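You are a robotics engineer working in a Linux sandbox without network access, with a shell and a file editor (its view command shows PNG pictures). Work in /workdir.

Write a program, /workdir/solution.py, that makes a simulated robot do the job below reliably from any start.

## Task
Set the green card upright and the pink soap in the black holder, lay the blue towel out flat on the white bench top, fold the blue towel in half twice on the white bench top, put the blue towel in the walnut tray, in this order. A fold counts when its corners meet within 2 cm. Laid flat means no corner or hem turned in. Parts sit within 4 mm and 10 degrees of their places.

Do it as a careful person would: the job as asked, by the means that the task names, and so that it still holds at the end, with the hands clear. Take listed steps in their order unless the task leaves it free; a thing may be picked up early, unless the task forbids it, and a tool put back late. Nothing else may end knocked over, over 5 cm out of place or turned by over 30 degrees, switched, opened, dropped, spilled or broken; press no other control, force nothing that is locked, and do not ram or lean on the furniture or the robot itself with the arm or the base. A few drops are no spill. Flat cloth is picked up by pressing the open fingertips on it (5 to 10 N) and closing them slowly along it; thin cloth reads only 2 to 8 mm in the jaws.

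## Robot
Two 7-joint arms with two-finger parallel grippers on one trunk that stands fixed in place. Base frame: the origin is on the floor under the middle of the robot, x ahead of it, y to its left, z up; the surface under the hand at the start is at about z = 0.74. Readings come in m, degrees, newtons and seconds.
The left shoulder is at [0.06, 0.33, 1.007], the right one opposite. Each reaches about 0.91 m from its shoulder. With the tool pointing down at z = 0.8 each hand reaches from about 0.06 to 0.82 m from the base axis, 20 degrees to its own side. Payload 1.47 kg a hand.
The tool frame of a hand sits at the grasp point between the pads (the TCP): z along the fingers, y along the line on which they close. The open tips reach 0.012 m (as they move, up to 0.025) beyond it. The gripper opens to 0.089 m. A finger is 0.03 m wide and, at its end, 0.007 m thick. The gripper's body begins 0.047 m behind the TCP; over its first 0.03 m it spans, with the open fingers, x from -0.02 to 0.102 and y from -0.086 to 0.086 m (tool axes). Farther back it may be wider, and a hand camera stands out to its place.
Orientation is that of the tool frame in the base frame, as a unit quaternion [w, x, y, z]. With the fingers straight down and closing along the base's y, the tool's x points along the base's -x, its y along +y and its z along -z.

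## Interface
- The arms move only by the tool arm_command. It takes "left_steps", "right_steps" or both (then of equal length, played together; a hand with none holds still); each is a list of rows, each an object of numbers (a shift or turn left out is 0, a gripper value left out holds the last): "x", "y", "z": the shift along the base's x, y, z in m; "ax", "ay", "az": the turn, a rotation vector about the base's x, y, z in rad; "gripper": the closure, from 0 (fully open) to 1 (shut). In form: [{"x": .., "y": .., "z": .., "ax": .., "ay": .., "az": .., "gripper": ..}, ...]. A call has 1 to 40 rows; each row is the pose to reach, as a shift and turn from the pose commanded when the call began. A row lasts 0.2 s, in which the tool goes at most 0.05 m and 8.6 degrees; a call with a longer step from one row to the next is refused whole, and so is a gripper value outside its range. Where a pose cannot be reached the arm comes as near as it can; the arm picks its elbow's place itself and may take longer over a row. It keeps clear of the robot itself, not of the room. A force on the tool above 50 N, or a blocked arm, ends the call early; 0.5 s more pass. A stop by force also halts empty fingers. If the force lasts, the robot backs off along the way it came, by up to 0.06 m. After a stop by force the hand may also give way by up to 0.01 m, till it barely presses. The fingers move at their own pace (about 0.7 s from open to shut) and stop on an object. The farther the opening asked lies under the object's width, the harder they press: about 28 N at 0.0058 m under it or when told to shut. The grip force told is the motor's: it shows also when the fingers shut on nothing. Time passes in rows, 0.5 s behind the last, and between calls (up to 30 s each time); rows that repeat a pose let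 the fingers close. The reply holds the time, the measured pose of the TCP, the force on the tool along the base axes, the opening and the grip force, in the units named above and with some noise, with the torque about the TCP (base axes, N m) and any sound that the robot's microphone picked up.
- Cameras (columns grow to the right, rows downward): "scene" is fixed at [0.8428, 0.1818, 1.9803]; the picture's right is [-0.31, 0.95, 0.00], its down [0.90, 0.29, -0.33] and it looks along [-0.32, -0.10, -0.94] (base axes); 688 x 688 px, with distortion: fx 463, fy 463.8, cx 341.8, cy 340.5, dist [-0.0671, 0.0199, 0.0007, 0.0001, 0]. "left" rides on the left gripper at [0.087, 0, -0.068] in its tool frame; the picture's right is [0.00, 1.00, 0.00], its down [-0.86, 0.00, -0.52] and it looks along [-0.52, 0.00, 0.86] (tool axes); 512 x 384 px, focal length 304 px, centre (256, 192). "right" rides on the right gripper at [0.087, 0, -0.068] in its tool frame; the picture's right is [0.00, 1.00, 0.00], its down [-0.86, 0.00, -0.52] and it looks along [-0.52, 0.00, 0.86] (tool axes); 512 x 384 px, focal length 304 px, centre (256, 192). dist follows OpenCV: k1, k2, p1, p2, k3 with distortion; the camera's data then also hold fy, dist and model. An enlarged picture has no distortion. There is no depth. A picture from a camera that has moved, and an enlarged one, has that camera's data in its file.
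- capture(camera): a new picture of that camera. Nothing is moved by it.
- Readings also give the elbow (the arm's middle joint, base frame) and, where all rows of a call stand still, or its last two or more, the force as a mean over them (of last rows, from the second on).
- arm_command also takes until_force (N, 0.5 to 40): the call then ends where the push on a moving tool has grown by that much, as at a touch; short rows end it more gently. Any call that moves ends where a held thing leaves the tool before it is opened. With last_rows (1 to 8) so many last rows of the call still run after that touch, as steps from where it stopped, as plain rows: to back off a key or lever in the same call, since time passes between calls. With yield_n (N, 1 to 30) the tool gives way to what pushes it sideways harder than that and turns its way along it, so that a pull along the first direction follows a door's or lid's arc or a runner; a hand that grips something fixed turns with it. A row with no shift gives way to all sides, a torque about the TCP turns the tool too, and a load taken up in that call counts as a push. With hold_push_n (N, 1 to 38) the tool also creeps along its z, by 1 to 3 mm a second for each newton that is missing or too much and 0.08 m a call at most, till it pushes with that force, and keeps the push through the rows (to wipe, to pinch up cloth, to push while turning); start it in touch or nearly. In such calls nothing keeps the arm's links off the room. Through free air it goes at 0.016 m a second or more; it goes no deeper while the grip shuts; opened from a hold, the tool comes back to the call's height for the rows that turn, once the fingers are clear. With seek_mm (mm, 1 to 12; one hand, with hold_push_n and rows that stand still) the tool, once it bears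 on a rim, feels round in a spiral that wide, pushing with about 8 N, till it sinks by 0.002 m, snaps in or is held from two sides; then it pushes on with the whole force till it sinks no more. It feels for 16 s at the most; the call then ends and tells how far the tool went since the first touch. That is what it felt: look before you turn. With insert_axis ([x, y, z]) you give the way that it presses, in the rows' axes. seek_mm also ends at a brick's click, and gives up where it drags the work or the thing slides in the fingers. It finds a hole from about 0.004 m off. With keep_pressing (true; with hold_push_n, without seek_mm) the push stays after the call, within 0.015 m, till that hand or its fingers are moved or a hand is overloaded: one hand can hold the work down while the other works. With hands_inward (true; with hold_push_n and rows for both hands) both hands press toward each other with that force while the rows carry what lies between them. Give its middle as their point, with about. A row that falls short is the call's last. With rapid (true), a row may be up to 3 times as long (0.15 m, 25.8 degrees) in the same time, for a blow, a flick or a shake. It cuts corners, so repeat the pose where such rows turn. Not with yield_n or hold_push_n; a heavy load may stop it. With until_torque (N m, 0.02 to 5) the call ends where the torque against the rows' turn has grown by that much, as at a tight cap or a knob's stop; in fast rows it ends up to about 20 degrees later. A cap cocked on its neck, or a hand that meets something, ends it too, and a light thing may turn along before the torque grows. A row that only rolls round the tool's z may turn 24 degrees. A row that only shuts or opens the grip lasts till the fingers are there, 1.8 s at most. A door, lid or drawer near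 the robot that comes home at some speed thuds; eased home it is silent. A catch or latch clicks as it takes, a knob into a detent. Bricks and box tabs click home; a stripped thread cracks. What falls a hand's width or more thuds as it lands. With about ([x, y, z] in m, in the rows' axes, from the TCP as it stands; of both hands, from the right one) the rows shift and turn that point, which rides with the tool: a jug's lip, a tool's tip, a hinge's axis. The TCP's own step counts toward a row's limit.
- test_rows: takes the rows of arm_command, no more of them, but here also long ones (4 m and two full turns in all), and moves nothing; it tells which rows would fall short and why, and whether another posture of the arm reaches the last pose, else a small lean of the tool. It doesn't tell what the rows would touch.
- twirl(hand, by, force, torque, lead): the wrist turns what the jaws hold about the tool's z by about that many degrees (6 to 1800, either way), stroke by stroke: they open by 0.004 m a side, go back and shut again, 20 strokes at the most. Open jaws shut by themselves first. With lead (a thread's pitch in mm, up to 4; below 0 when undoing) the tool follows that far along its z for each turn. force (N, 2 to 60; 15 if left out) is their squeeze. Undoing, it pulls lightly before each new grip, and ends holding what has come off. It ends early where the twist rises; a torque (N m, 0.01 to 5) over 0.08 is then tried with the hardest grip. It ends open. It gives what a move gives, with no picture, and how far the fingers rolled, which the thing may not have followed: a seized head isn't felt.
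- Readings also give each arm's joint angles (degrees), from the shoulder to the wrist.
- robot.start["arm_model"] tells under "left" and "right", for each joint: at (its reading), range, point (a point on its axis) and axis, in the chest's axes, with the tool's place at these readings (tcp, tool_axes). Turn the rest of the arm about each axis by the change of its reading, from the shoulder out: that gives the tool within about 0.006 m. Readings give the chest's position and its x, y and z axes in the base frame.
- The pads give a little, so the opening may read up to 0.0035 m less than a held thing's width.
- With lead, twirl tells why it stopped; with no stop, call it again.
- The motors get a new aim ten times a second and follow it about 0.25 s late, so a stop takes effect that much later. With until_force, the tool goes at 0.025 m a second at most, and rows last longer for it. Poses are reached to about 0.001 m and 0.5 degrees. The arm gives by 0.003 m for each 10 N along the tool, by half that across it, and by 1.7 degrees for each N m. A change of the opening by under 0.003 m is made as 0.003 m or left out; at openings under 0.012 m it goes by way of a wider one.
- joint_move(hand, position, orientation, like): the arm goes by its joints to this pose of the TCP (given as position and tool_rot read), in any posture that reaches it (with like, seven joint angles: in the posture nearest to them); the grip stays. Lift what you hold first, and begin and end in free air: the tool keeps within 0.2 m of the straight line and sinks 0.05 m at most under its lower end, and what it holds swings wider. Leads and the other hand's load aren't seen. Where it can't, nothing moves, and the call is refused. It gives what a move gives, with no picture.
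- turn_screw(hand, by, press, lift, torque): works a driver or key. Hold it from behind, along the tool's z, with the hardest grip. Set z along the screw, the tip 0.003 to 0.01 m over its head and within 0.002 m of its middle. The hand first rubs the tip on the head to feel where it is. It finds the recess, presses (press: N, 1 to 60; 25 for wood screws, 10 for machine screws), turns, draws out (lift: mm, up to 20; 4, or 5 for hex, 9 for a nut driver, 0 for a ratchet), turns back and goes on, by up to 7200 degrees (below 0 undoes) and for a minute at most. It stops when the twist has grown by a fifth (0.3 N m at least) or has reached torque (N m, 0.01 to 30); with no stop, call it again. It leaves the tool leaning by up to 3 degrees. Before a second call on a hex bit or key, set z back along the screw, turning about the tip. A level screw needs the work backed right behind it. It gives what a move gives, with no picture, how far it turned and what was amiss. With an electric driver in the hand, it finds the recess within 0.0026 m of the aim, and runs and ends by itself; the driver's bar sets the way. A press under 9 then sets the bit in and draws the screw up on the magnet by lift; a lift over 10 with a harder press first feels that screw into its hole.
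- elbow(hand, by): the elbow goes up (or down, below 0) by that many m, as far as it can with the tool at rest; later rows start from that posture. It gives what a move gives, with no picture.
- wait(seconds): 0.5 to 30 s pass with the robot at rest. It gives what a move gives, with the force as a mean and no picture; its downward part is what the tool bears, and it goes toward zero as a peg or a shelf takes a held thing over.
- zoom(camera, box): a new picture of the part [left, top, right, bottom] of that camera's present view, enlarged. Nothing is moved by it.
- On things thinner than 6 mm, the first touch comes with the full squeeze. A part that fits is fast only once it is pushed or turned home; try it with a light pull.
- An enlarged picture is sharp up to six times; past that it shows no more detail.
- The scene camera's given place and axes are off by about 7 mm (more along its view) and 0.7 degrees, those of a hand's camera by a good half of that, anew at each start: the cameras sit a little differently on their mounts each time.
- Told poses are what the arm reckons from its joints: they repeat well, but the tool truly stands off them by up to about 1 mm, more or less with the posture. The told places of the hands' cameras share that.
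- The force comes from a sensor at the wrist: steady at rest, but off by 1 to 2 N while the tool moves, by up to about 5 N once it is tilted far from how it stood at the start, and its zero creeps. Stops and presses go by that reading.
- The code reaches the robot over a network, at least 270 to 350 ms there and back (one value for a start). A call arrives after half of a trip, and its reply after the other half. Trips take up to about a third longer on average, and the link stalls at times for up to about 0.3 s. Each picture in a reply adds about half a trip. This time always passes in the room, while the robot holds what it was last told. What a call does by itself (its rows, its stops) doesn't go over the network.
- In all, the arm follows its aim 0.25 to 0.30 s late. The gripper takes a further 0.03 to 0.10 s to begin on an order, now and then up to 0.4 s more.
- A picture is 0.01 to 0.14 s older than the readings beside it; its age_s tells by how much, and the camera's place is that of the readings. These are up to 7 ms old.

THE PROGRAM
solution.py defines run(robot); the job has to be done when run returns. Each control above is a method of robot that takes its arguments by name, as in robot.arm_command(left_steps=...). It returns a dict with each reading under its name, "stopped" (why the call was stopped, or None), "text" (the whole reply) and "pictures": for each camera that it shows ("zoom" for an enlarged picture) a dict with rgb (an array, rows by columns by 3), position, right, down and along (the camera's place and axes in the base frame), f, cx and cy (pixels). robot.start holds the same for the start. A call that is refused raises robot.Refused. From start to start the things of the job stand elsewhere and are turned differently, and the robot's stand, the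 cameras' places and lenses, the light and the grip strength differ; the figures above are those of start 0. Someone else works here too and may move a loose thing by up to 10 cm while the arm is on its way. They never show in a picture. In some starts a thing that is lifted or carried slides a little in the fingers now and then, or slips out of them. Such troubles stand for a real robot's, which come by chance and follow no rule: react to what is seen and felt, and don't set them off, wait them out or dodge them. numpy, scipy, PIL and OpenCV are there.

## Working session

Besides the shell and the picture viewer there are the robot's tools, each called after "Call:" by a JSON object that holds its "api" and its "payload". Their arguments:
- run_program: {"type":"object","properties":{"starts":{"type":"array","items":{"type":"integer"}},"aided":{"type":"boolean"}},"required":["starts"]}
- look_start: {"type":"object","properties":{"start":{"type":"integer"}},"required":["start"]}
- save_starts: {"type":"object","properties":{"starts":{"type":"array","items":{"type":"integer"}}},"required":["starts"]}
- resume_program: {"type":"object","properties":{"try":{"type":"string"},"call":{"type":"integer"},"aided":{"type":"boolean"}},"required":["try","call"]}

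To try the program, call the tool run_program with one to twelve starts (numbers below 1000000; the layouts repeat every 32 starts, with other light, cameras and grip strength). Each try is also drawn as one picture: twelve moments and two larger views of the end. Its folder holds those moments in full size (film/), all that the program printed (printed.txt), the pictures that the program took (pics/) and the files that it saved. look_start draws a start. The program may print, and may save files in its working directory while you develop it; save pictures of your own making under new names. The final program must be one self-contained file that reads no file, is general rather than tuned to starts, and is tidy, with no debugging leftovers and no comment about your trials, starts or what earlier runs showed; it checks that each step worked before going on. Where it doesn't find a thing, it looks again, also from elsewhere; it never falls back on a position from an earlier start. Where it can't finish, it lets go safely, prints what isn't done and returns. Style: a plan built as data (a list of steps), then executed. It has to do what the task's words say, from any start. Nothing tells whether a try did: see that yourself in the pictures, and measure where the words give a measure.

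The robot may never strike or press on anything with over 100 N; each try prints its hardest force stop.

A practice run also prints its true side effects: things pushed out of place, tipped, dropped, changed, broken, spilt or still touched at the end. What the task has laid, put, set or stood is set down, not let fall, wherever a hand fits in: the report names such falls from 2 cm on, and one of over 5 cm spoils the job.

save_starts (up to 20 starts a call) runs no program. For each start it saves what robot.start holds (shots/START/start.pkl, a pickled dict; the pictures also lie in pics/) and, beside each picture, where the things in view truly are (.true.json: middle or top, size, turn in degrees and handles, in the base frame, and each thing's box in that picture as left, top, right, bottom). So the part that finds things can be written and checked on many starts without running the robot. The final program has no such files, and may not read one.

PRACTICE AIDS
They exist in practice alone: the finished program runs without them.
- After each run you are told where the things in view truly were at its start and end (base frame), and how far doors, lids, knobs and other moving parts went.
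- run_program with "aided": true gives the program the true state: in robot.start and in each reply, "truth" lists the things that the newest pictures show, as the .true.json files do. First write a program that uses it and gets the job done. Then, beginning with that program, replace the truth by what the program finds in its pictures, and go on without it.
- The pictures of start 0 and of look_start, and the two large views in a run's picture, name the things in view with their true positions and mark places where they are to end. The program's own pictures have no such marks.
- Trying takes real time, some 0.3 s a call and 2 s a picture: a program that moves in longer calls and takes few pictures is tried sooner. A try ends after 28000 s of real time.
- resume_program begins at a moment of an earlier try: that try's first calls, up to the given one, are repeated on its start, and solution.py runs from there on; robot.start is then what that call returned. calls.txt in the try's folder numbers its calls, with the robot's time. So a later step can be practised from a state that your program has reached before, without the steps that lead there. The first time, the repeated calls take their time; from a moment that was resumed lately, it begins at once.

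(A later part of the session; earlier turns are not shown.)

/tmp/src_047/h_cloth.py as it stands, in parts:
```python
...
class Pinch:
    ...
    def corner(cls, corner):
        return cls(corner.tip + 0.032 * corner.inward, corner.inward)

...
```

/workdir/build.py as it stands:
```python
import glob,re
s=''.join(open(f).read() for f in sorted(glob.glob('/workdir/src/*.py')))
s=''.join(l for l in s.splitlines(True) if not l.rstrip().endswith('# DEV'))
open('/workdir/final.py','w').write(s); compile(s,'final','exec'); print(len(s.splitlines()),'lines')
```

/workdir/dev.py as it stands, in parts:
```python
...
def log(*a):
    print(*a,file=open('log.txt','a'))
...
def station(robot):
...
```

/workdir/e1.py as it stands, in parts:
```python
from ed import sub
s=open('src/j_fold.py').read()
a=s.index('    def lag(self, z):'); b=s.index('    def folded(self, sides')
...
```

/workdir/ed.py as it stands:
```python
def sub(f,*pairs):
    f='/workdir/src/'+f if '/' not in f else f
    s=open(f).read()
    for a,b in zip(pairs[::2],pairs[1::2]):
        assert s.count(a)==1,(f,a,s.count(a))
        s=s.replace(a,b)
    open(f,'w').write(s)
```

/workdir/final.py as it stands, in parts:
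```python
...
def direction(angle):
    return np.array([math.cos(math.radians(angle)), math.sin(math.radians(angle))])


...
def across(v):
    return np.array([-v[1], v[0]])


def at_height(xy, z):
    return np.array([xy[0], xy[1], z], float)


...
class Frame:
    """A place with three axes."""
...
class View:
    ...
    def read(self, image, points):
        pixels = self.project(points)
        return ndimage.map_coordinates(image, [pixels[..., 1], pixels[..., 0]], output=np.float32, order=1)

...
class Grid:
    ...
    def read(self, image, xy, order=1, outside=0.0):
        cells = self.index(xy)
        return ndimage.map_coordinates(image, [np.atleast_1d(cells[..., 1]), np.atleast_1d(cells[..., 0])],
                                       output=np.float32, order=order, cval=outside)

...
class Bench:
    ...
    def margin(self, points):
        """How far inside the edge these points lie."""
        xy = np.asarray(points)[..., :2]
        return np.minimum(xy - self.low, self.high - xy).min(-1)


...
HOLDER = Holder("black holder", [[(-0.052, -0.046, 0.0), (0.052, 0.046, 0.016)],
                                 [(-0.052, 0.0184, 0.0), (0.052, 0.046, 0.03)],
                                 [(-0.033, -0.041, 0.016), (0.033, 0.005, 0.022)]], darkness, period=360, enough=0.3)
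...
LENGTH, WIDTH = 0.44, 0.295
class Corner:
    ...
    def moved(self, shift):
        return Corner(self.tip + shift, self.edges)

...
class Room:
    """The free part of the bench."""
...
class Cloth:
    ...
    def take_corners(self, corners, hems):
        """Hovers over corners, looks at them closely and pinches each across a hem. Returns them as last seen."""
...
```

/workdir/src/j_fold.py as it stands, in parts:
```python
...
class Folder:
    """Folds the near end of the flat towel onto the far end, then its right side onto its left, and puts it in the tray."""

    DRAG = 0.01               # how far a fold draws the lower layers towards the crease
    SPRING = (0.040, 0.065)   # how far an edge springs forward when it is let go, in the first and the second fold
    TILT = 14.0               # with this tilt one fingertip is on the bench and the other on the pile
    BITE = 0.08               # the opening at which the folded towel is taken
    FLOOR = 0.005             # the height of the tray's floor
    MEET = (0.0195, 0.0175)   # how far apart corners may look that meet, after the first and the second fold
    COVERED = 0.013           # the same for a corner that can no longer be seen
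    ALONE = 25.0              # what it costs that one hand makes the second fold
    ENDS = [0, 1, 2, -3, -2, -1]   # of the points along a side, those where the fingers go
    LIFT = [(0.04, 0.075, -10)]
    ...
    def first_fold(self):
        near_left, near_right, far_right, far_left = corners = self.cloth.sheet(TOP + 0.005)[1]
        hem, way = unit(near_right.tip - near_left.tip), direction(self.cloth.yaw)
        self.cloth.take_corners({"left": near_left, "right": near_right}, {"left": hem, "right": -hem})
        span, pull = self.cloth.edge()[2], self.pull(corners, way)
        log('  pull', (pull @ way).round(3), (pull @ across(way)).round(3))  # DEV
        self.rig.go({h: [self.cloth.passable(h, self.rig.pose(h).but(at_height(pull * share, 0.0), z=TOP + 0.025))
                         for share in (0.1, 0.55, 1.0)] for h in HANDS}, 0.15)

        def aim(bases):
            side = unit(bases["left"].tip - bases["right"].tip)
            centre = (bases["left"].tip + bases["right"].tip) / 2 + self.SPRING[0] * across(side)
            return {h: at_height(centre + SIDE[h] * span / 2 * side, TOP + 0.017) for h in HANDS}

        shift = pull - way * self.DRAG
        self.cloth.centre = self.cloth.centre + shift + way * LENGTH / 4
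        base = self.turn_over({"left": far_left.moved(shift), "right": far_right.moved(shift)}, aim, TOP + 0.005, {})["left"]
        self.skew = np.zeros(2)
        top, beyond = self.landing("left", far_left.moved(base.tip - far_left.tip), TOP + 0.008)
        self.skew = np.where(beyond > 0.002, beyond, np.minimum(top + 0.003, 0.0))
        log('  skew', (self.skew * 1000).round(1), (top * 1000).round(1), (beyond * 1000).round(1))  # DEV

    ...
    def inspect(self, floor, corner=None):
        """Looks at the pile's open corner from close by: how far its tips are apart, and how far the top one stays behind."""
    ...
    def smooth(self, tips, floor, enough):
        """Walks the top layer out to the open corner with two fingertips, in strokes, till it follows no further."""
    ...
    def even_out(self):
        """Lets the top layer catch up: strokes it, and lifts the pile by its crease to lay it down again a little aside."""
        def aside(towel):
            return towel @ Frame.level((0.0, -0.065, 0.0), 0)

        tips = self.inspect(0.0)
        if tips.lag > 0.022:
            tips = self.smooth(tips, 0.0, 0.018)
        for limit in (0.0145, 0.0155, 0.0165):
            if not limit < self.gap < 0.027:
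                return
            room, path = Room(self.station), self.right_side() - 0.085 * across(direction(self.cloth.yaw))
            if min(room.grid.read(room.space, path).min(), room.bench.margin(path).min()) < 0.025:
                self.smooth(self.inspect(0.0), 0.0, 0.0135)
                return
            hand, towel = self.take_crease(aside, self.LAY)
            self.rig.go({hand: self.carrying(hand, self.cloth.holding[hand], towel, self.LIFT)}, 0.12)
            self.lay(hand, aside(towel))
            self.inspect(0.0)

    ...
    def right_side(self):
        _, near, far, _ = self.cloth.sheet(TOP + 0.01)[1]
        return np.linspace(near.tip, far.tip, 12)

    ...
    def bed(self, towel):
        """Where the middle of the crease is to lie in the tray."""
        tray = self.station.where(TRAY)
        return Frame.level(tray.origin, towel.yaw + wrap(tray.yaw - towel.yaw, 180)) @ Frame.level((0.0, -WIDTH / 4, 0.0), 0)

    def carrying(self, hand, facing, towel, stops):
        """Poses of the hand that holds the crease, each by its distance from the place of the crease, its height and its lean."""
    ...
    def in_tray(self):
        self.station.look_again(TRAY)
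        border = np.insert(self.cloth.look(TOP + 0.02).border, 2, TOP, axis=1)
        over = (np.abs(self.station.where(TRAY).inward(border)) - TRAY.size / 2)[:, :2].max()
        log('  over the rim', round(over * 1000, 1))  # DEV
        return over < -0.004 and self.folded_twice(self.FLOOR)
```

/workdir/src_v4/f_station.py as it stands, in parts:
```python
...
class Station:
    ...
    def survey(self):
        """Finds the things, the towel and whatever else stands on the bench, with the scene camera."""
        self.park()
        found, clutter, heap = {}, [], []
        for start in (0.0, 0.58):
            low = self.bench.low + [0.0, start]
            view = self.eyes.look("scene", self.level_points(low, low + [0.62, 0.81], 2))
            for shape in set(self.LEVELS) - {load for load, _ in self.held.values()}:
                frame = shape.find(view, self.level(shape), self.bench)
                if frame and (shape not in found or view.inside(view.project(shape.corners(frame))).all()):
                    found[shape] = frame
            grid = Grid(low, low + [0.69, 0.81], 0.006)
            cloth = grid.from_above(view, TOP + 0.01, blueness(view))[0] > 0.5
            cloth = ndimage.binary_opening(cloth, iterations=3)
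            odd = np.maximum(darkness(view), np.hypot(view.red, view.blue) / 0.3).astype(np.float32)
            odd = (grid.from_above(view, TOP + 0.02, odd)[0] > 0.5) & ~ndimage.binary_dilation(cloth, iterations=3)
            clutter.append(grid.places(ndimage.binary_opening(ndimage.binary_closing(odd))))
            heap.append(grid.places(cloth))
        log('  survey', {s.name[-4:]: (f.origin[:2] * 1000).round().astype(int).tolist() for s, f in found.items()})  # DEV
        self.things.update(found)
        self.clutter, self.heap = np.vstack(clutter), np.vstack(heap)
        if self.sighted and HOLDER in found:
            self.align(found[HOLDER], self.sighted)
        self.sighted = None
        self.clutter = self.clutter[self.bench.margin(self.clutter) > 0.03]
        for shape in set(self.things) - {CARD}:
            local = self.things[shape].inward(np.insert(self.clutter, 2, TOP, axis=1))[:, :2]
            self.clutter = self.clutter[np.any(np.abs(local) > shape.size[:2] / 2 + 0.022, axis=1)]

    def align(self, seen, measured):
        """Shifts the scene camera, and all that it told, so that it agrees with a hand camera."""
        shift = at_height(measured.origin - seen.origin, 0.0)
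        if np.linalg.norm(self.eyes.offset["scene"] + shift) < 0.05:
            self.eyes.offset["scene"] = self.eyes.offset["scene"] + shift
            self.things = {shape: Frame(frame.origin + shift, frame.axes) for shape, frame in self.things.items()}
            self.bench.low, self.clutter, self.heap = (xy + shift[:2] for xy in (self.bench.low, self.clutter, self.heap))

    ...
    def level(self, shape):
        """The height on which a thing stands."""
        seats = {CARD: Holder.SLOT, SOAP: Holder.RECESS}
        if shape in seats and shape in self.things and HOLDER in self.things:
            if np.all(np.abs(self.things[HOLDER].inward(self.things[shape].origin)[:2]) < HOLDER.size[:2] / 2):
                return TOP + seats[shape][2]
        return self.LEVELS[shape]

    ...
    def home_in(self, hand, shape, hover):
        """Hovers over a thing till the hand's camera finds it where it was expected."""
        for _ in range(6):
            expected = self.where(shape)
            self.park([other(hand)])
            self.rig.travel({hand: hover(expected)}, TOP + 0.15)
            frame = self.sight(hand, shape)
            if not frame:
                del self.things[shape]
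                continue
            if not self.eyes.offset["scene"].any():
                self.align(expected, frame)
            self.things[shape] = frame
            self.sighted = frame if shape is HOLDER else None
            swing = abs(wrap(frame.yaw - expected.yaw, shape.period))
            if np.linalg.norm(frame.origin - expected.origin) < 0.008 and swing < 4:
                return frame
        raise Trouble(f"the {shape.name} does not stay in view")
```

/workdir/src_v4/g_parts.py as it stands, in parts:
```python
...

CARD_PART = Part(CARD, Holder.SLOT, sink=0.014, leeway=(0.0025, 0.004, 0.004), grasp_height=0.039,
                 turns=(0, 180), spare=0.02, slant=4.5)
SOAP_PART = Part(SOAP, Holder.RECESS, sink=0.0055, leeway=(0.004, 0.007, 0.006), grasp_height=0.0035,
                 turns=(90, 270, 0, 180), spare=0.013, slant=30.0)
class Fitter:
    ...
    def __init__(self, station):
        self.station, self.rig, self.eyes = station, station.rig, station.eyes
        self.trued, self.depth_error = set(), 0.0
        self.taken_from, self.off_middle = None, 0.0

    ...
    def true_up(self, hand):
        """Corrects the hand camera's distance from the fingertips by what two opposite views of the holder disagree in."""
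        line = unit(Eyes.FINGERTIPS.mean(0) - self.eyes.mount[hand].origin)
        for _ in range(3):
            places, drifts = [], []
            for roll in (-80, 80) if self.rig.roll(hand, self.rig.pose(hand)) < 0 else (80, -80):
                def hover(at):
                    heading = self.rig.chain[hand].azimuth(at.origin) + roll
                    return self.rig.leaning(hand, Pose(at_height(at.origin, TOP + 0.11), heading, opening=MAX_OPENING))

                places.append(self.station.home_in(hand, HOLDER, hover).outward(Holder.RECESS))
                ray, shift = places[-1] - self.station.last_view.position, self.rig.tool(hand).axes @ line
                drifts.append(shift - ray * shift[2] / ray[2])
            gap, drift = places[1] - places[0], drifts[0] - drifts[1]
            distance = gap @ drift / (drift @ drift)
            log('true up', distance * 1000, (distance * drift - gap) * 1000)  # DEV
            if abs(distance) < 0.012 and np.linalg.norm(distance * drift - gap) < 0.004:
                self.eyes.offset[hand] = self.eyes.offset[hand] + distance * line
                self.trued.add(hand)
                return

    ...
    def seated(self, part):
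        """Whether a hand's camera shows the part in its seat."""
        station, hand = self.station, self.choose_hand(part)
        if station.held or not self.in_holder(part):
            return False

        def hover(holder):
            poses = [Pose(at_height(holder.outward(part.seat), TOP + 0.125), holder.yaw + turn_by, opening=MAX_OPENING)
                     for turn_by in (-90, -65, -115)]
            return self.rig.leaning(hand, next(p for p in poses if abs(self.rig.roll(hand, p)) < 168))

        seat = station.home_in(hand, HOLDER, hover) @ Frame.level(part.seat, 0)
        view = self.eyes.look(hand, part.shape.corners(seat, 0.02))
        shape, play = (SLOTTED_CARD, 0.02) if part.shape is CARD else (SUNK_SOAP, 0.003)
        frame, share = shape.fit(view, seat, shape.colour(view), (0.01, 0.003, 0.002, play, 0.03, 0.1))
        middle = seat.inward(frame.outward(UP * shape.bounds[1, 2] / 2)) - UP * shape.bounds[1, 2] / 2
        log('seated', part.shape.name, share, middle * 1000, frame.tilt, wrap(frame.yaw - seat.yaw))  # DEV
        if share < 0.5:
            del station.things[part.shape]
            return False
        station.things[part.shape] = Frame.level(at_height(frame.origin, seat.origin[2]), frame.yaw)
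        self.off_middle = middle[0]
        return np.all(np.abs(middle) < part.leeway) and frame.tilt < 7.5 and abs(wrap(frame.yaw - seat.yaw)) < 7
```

View /workdir/v/a.png

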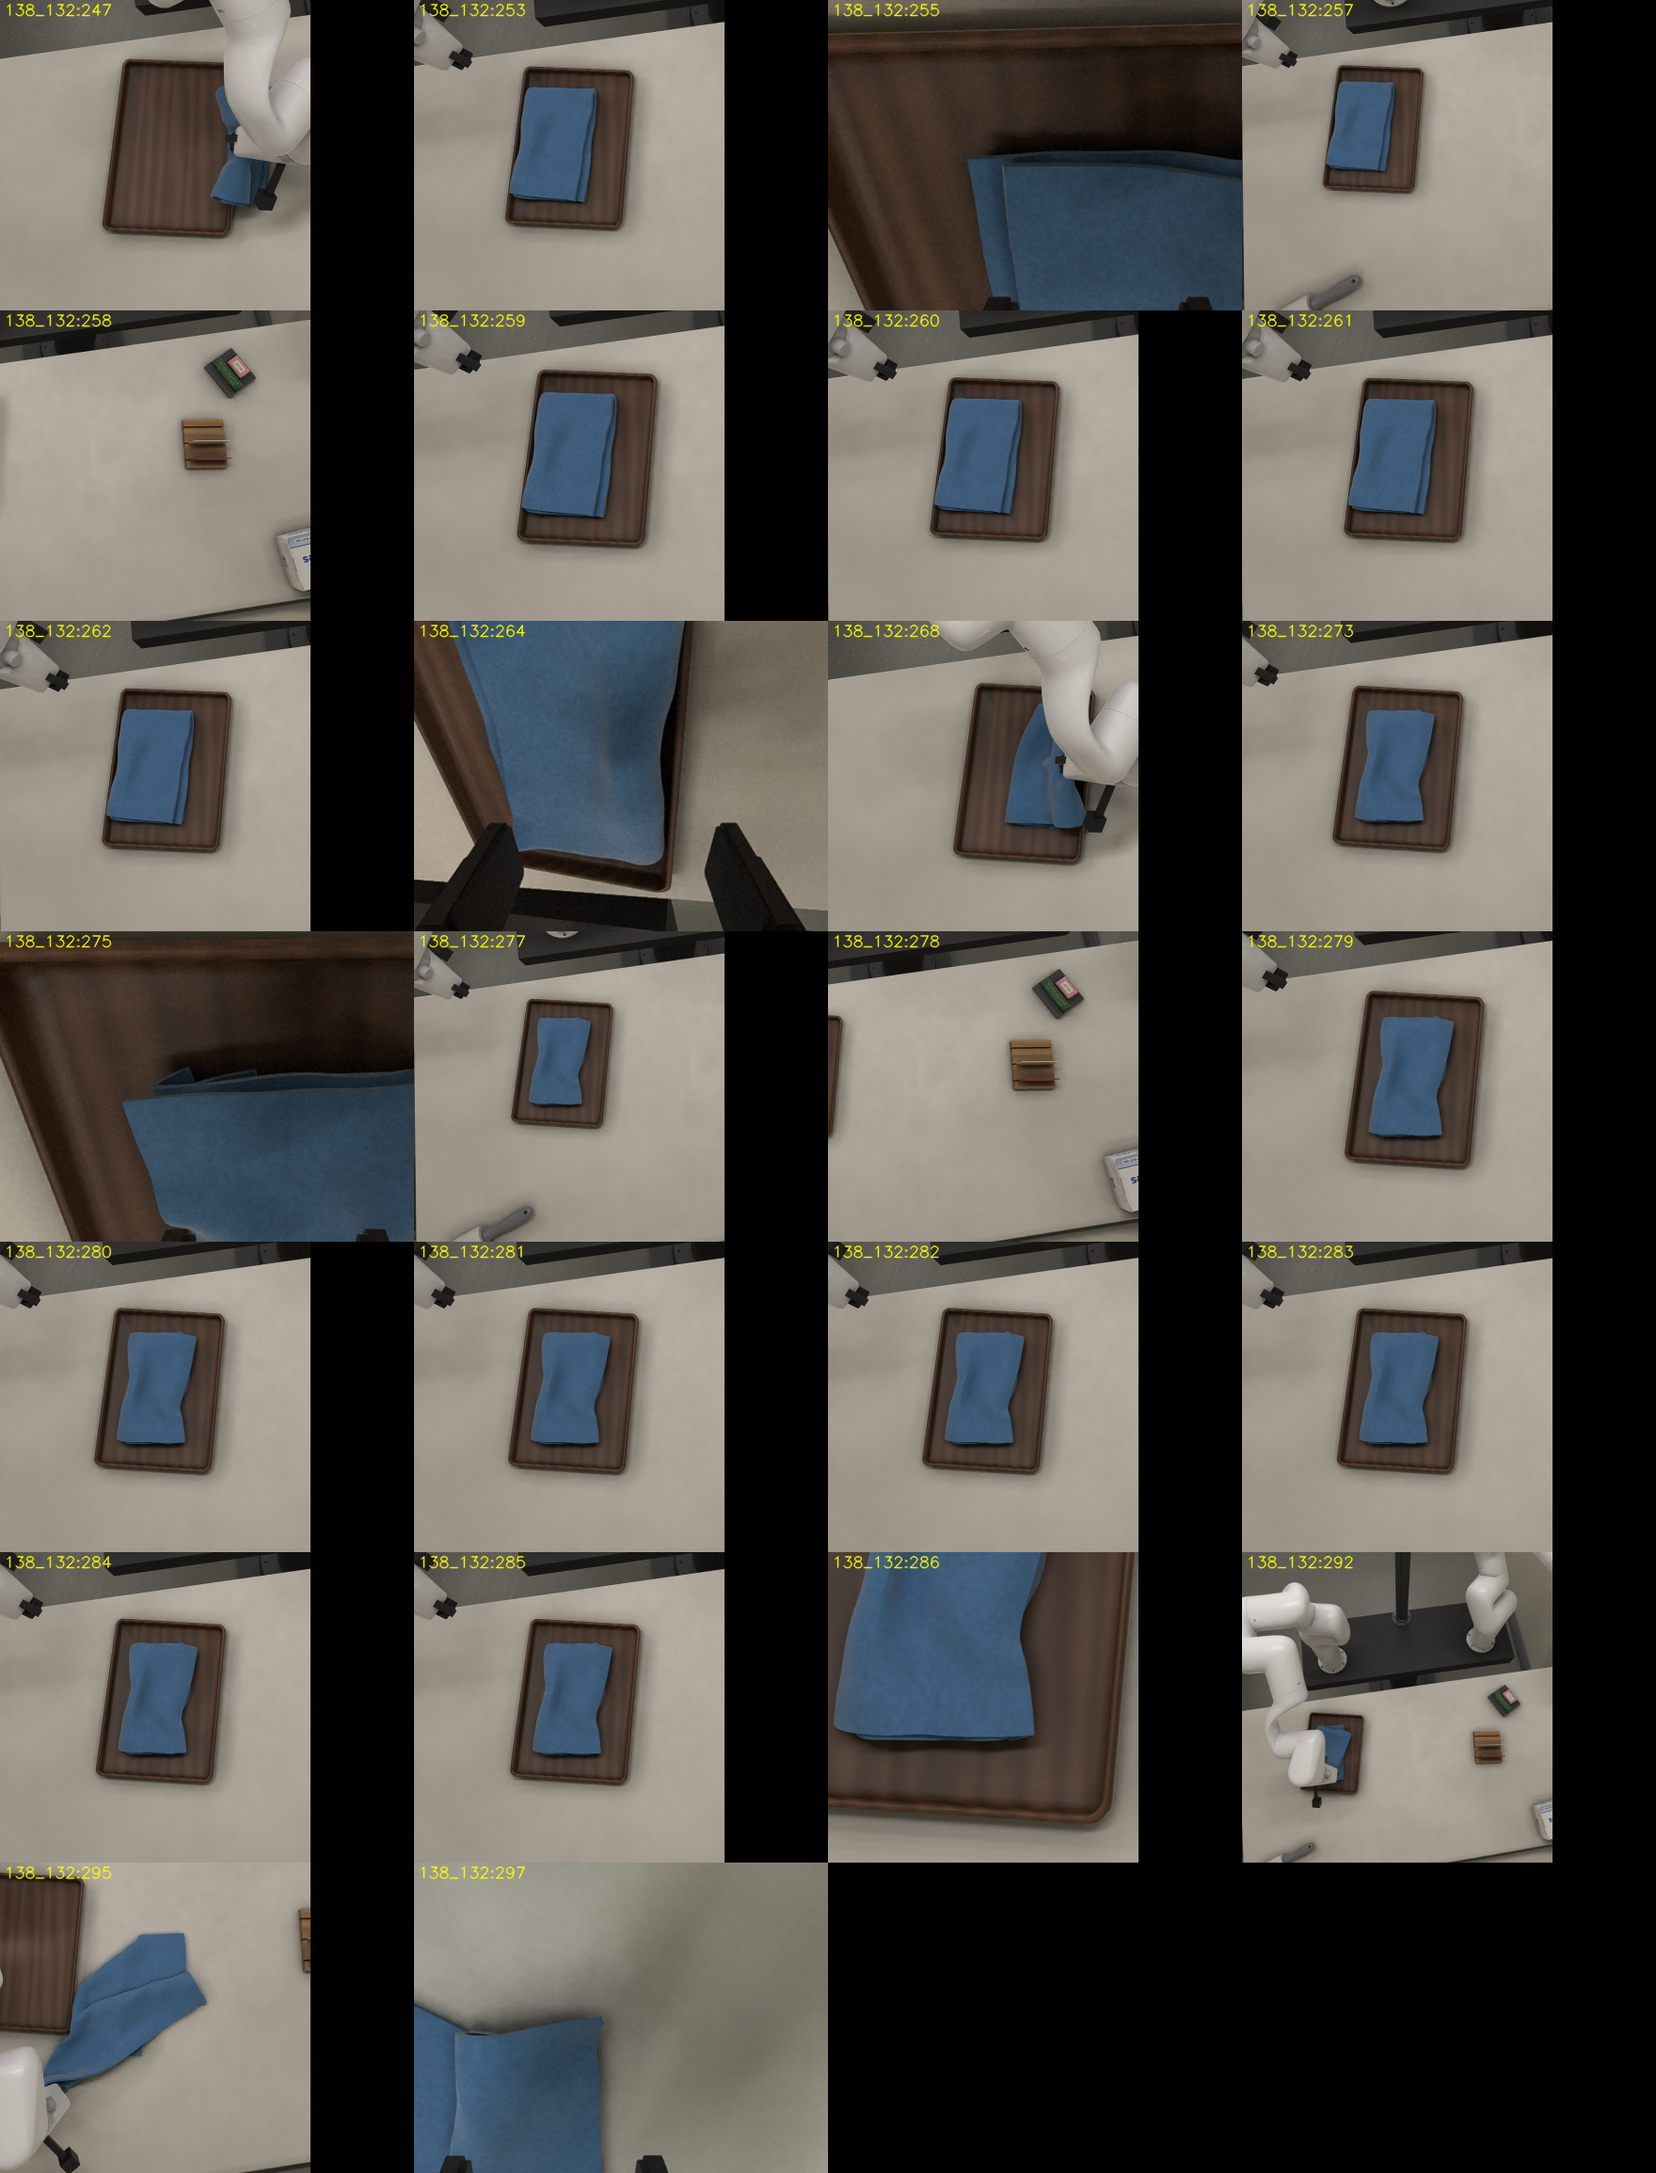

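```bash
cd /workdir && cat > e2.py <<'EOF'
from ed import sub
sub('g_parts.py',
'''        self.trued, self.depth_error = set(), 0.0''','''        self.trued, self.depth_error = {}, 0.0''',
'''                self.trued.add(hand)
''','''                self.trued[hand] = distance
''',
'''leeway=(0.0025, 0.004, 0.004)''','''leeway=(0.0025, 0.004, 0.005)''',
'''leeway=(0.004, 0.007, 0.006)''','''leeway=(0.004, 0.008, 0.006)''',
'''        log('seated',''','''        middle[2] += 0.8 * self.trued.get(hand, 0.0)   # that correction holds for places, not for heights
        log('seated',''')
sub('f_station.py',
'''            self.align(found[HOLDER], self.sighted)''','''            self.align(self.sighted.origin - found[HOLDER].origin)''',
'''    def align(self, seen, measured):
        """Shifts the scene camera, and all that it told, so that it agrees with a hand camera."""
        shift = at_height(measured.origin - seen.origin, 0.0)
''','''    def align(self, error):
        """Shifts the scene camera, and all that it told, so that it agrees with a hand camera."""
        shift = at_height(error, 0.0)
''',
'''                self.align(expected, frame)''','''                self.align(frame.origin - expected.origin)''')
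sub('j_fold.py',
'''SPRING = (0.040, 0.065)''','''SPRING = (0.040, 0.062)''',
'''        self.cloth.take_corners({"left": near_left, "right": near_right}, {"left": hem, "right": -hem})
''','''        closer = self.cloth.take_corners({"left": near_left, "right": near_right}, {"left": hem, "right": -hem})
        error = (closer["left"].tip - near_left.tip + closer["right"].tip - near_right.tip) / 2
        log('  align', (error * 1000).round(1))  # DEV
        if np.linalg.norm(error) < 0.018:
            self.station.align(error)
            near_left, near_right, far_right, far_left = corners = [corner.moved(error) for corner in corners]
''',
'''@ Frame.level((0.0, -WIDTH / 4, 0.0), 0)

    def carrying''','''@ Frame.level((0.0, 0.008 - WIDTH / 4, 0.0), 0)

    def carrying''',
'''        return over < -0.004 and''','''        return over < 0.006 and''',
'''        def aside(towel):
            return towel @ Frame.level((0.0, -0.065, 0.0), 0)

        tips = self.inspect(0.0)
''','''        def aside(towel):
            return towel @ Frame.level((0.0, -step, 0.0), 0)

        def fits(step):
            path = crease - (step + 0.02) * across(direction(self.cloth.yaw))
            return min(room.grid.read(room.space, path).min(), room.bench.margin(path).min()) > 0.02

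        tips, room = self.inspect(0.0), Room(self.station)
''',
'''            room, path = Room(self.station), self.right_side() - 0.085 * across(direction(self.cloth.yaw))
            if min(room.grid.read(room.space, path).min(), room.bench.margin(path).min()) < 0.025:
                self.smooth(self.inspect(0.0), 0.0, 0.0135)
                return
''','''            crease = self.right_side()
            step = next(filter(fits, (0.065, 0.052, 0.04)), None)
            if not step:
                self.smooth(self.inspect(0.0), 0.0, 0.0135)
                return
''',
'''for limit in (0.0145, 0.0155, 0.0165):''','''for limit in (0.014, 0.015, 0.016, 0.017):''')
EOF
python3 e2.py; python3 build.py; python3 chk.py; for r in 115 116; do for d in runs/${r}_*; do cat $d/solution.py | tail -5 | cut -c1-250; grep -v "^  close\|look" $d/log.txt | cut -c1-200 | tail -22; done; done; ls -d runs/11[3-9]*
```

```text
2319 lines
undefined set()
unused []
unused stores {'_'} set()
longest 143
exec(open('/workdir/dev.py').read())
def run(robot):
    one_hand(robot,'right',0.095)
resumed /workdir/runs/108_start57/ck_233.pkl
[556.9 rt25] pinched lean [14]  l: p=[0.3  0.52 1.  ] F=[0.2 0.4 0.6] o=0.0402 r: p=[ 0.536 -0.099  0.745] F=[ 0.6 -1.7  7.3] o=0.0074
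[563 rt38] over top-base L,R [[-1, 8], [75, 114]] z [48, 11, 3, 48] open 0.28
  sides [143. 215. 164. 214.] filled 1.055
[572 rt48] TRUE top-base L,R [[-75, -124], [-1, 8]] z [14, 9, 3, 30] open 0.28
exec(open('/workdir/dev.py').read())
def run(robot):
    one_hand(robot,'right',0.045)
resumed /workdir/runs/108_start57/ck_233.pkl
[555.7 rt24] pinched lean [14]  l: p=[0.3  0.52 1.  ] F=[-0.6  0.3  0.9] o=0.0402 r: p=[ 0.582 -0.1    0.745] F=[-0.7 -2.3  7.8] o=0.0086
[562 rt37] over layers [[0, 0], [0, 9], [-14, -63], [-7, -40]] z [3, 11, 66, 85] # [2, 1, 3, 0] SPREAD 73.2 open 0.27 top 0.825
  sides [143. 214. 155. 213.] filled 1.057
[571 rt47] TRUE layers [[0, 0], [0, 9], [-4, 10], [-5, -6]] z [3, 9, 14, 27] # [2, 1, 0, 3] SPREAD 16.0 open 0.27 top 0.789
runs/113_start12
runs/113_start6
runs/113_start8
runs/113_start9
runs/114_start9
runs/115_start57
runs/116_start57
runs/117_start12
runs/118_start12
runs/119_start6
```

```bash
cd /workdir; ls; cat solution.py; python3 build.py; python3 chk.py; wc -l final.py
```

```text
build.py
chk.py
dev.py
e1.py
e2.py
ed.py
ev.sh
ex.sh
final.py
lay.py
lg.sh
lg2.sh
mont.py
pc.py
pics
runs
sheet.py
shots
solution.py
src
src_v1
src_v2
src_v3
src_v4
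start0
t1.py
t10.py
t11.py
t12.py
t13.py
t14.py
t15.py
t2.py
t20.py
t21.py
t22.py
t23.py
t24.py
t25.py
t26.py
t27.py
t28.py
t3.py
t30.py
t31.py
t32.py
t33.py
t4.py
t40.py
t41.py
t42.py
t43.py
t44.py
t45.py
t46.py
t5.py
t50.py
t51.py
t52.py
t53.py
t54.py
t6.py
t7.py
t8.py
t9.py
v
variant
exec(open('/workdir/dev.py').read())
MAXT=800; MAXBACK=1
2319 lines
undefined set()
unused []
unused stores {'_'} set()
longest 143
2319 final.py
```

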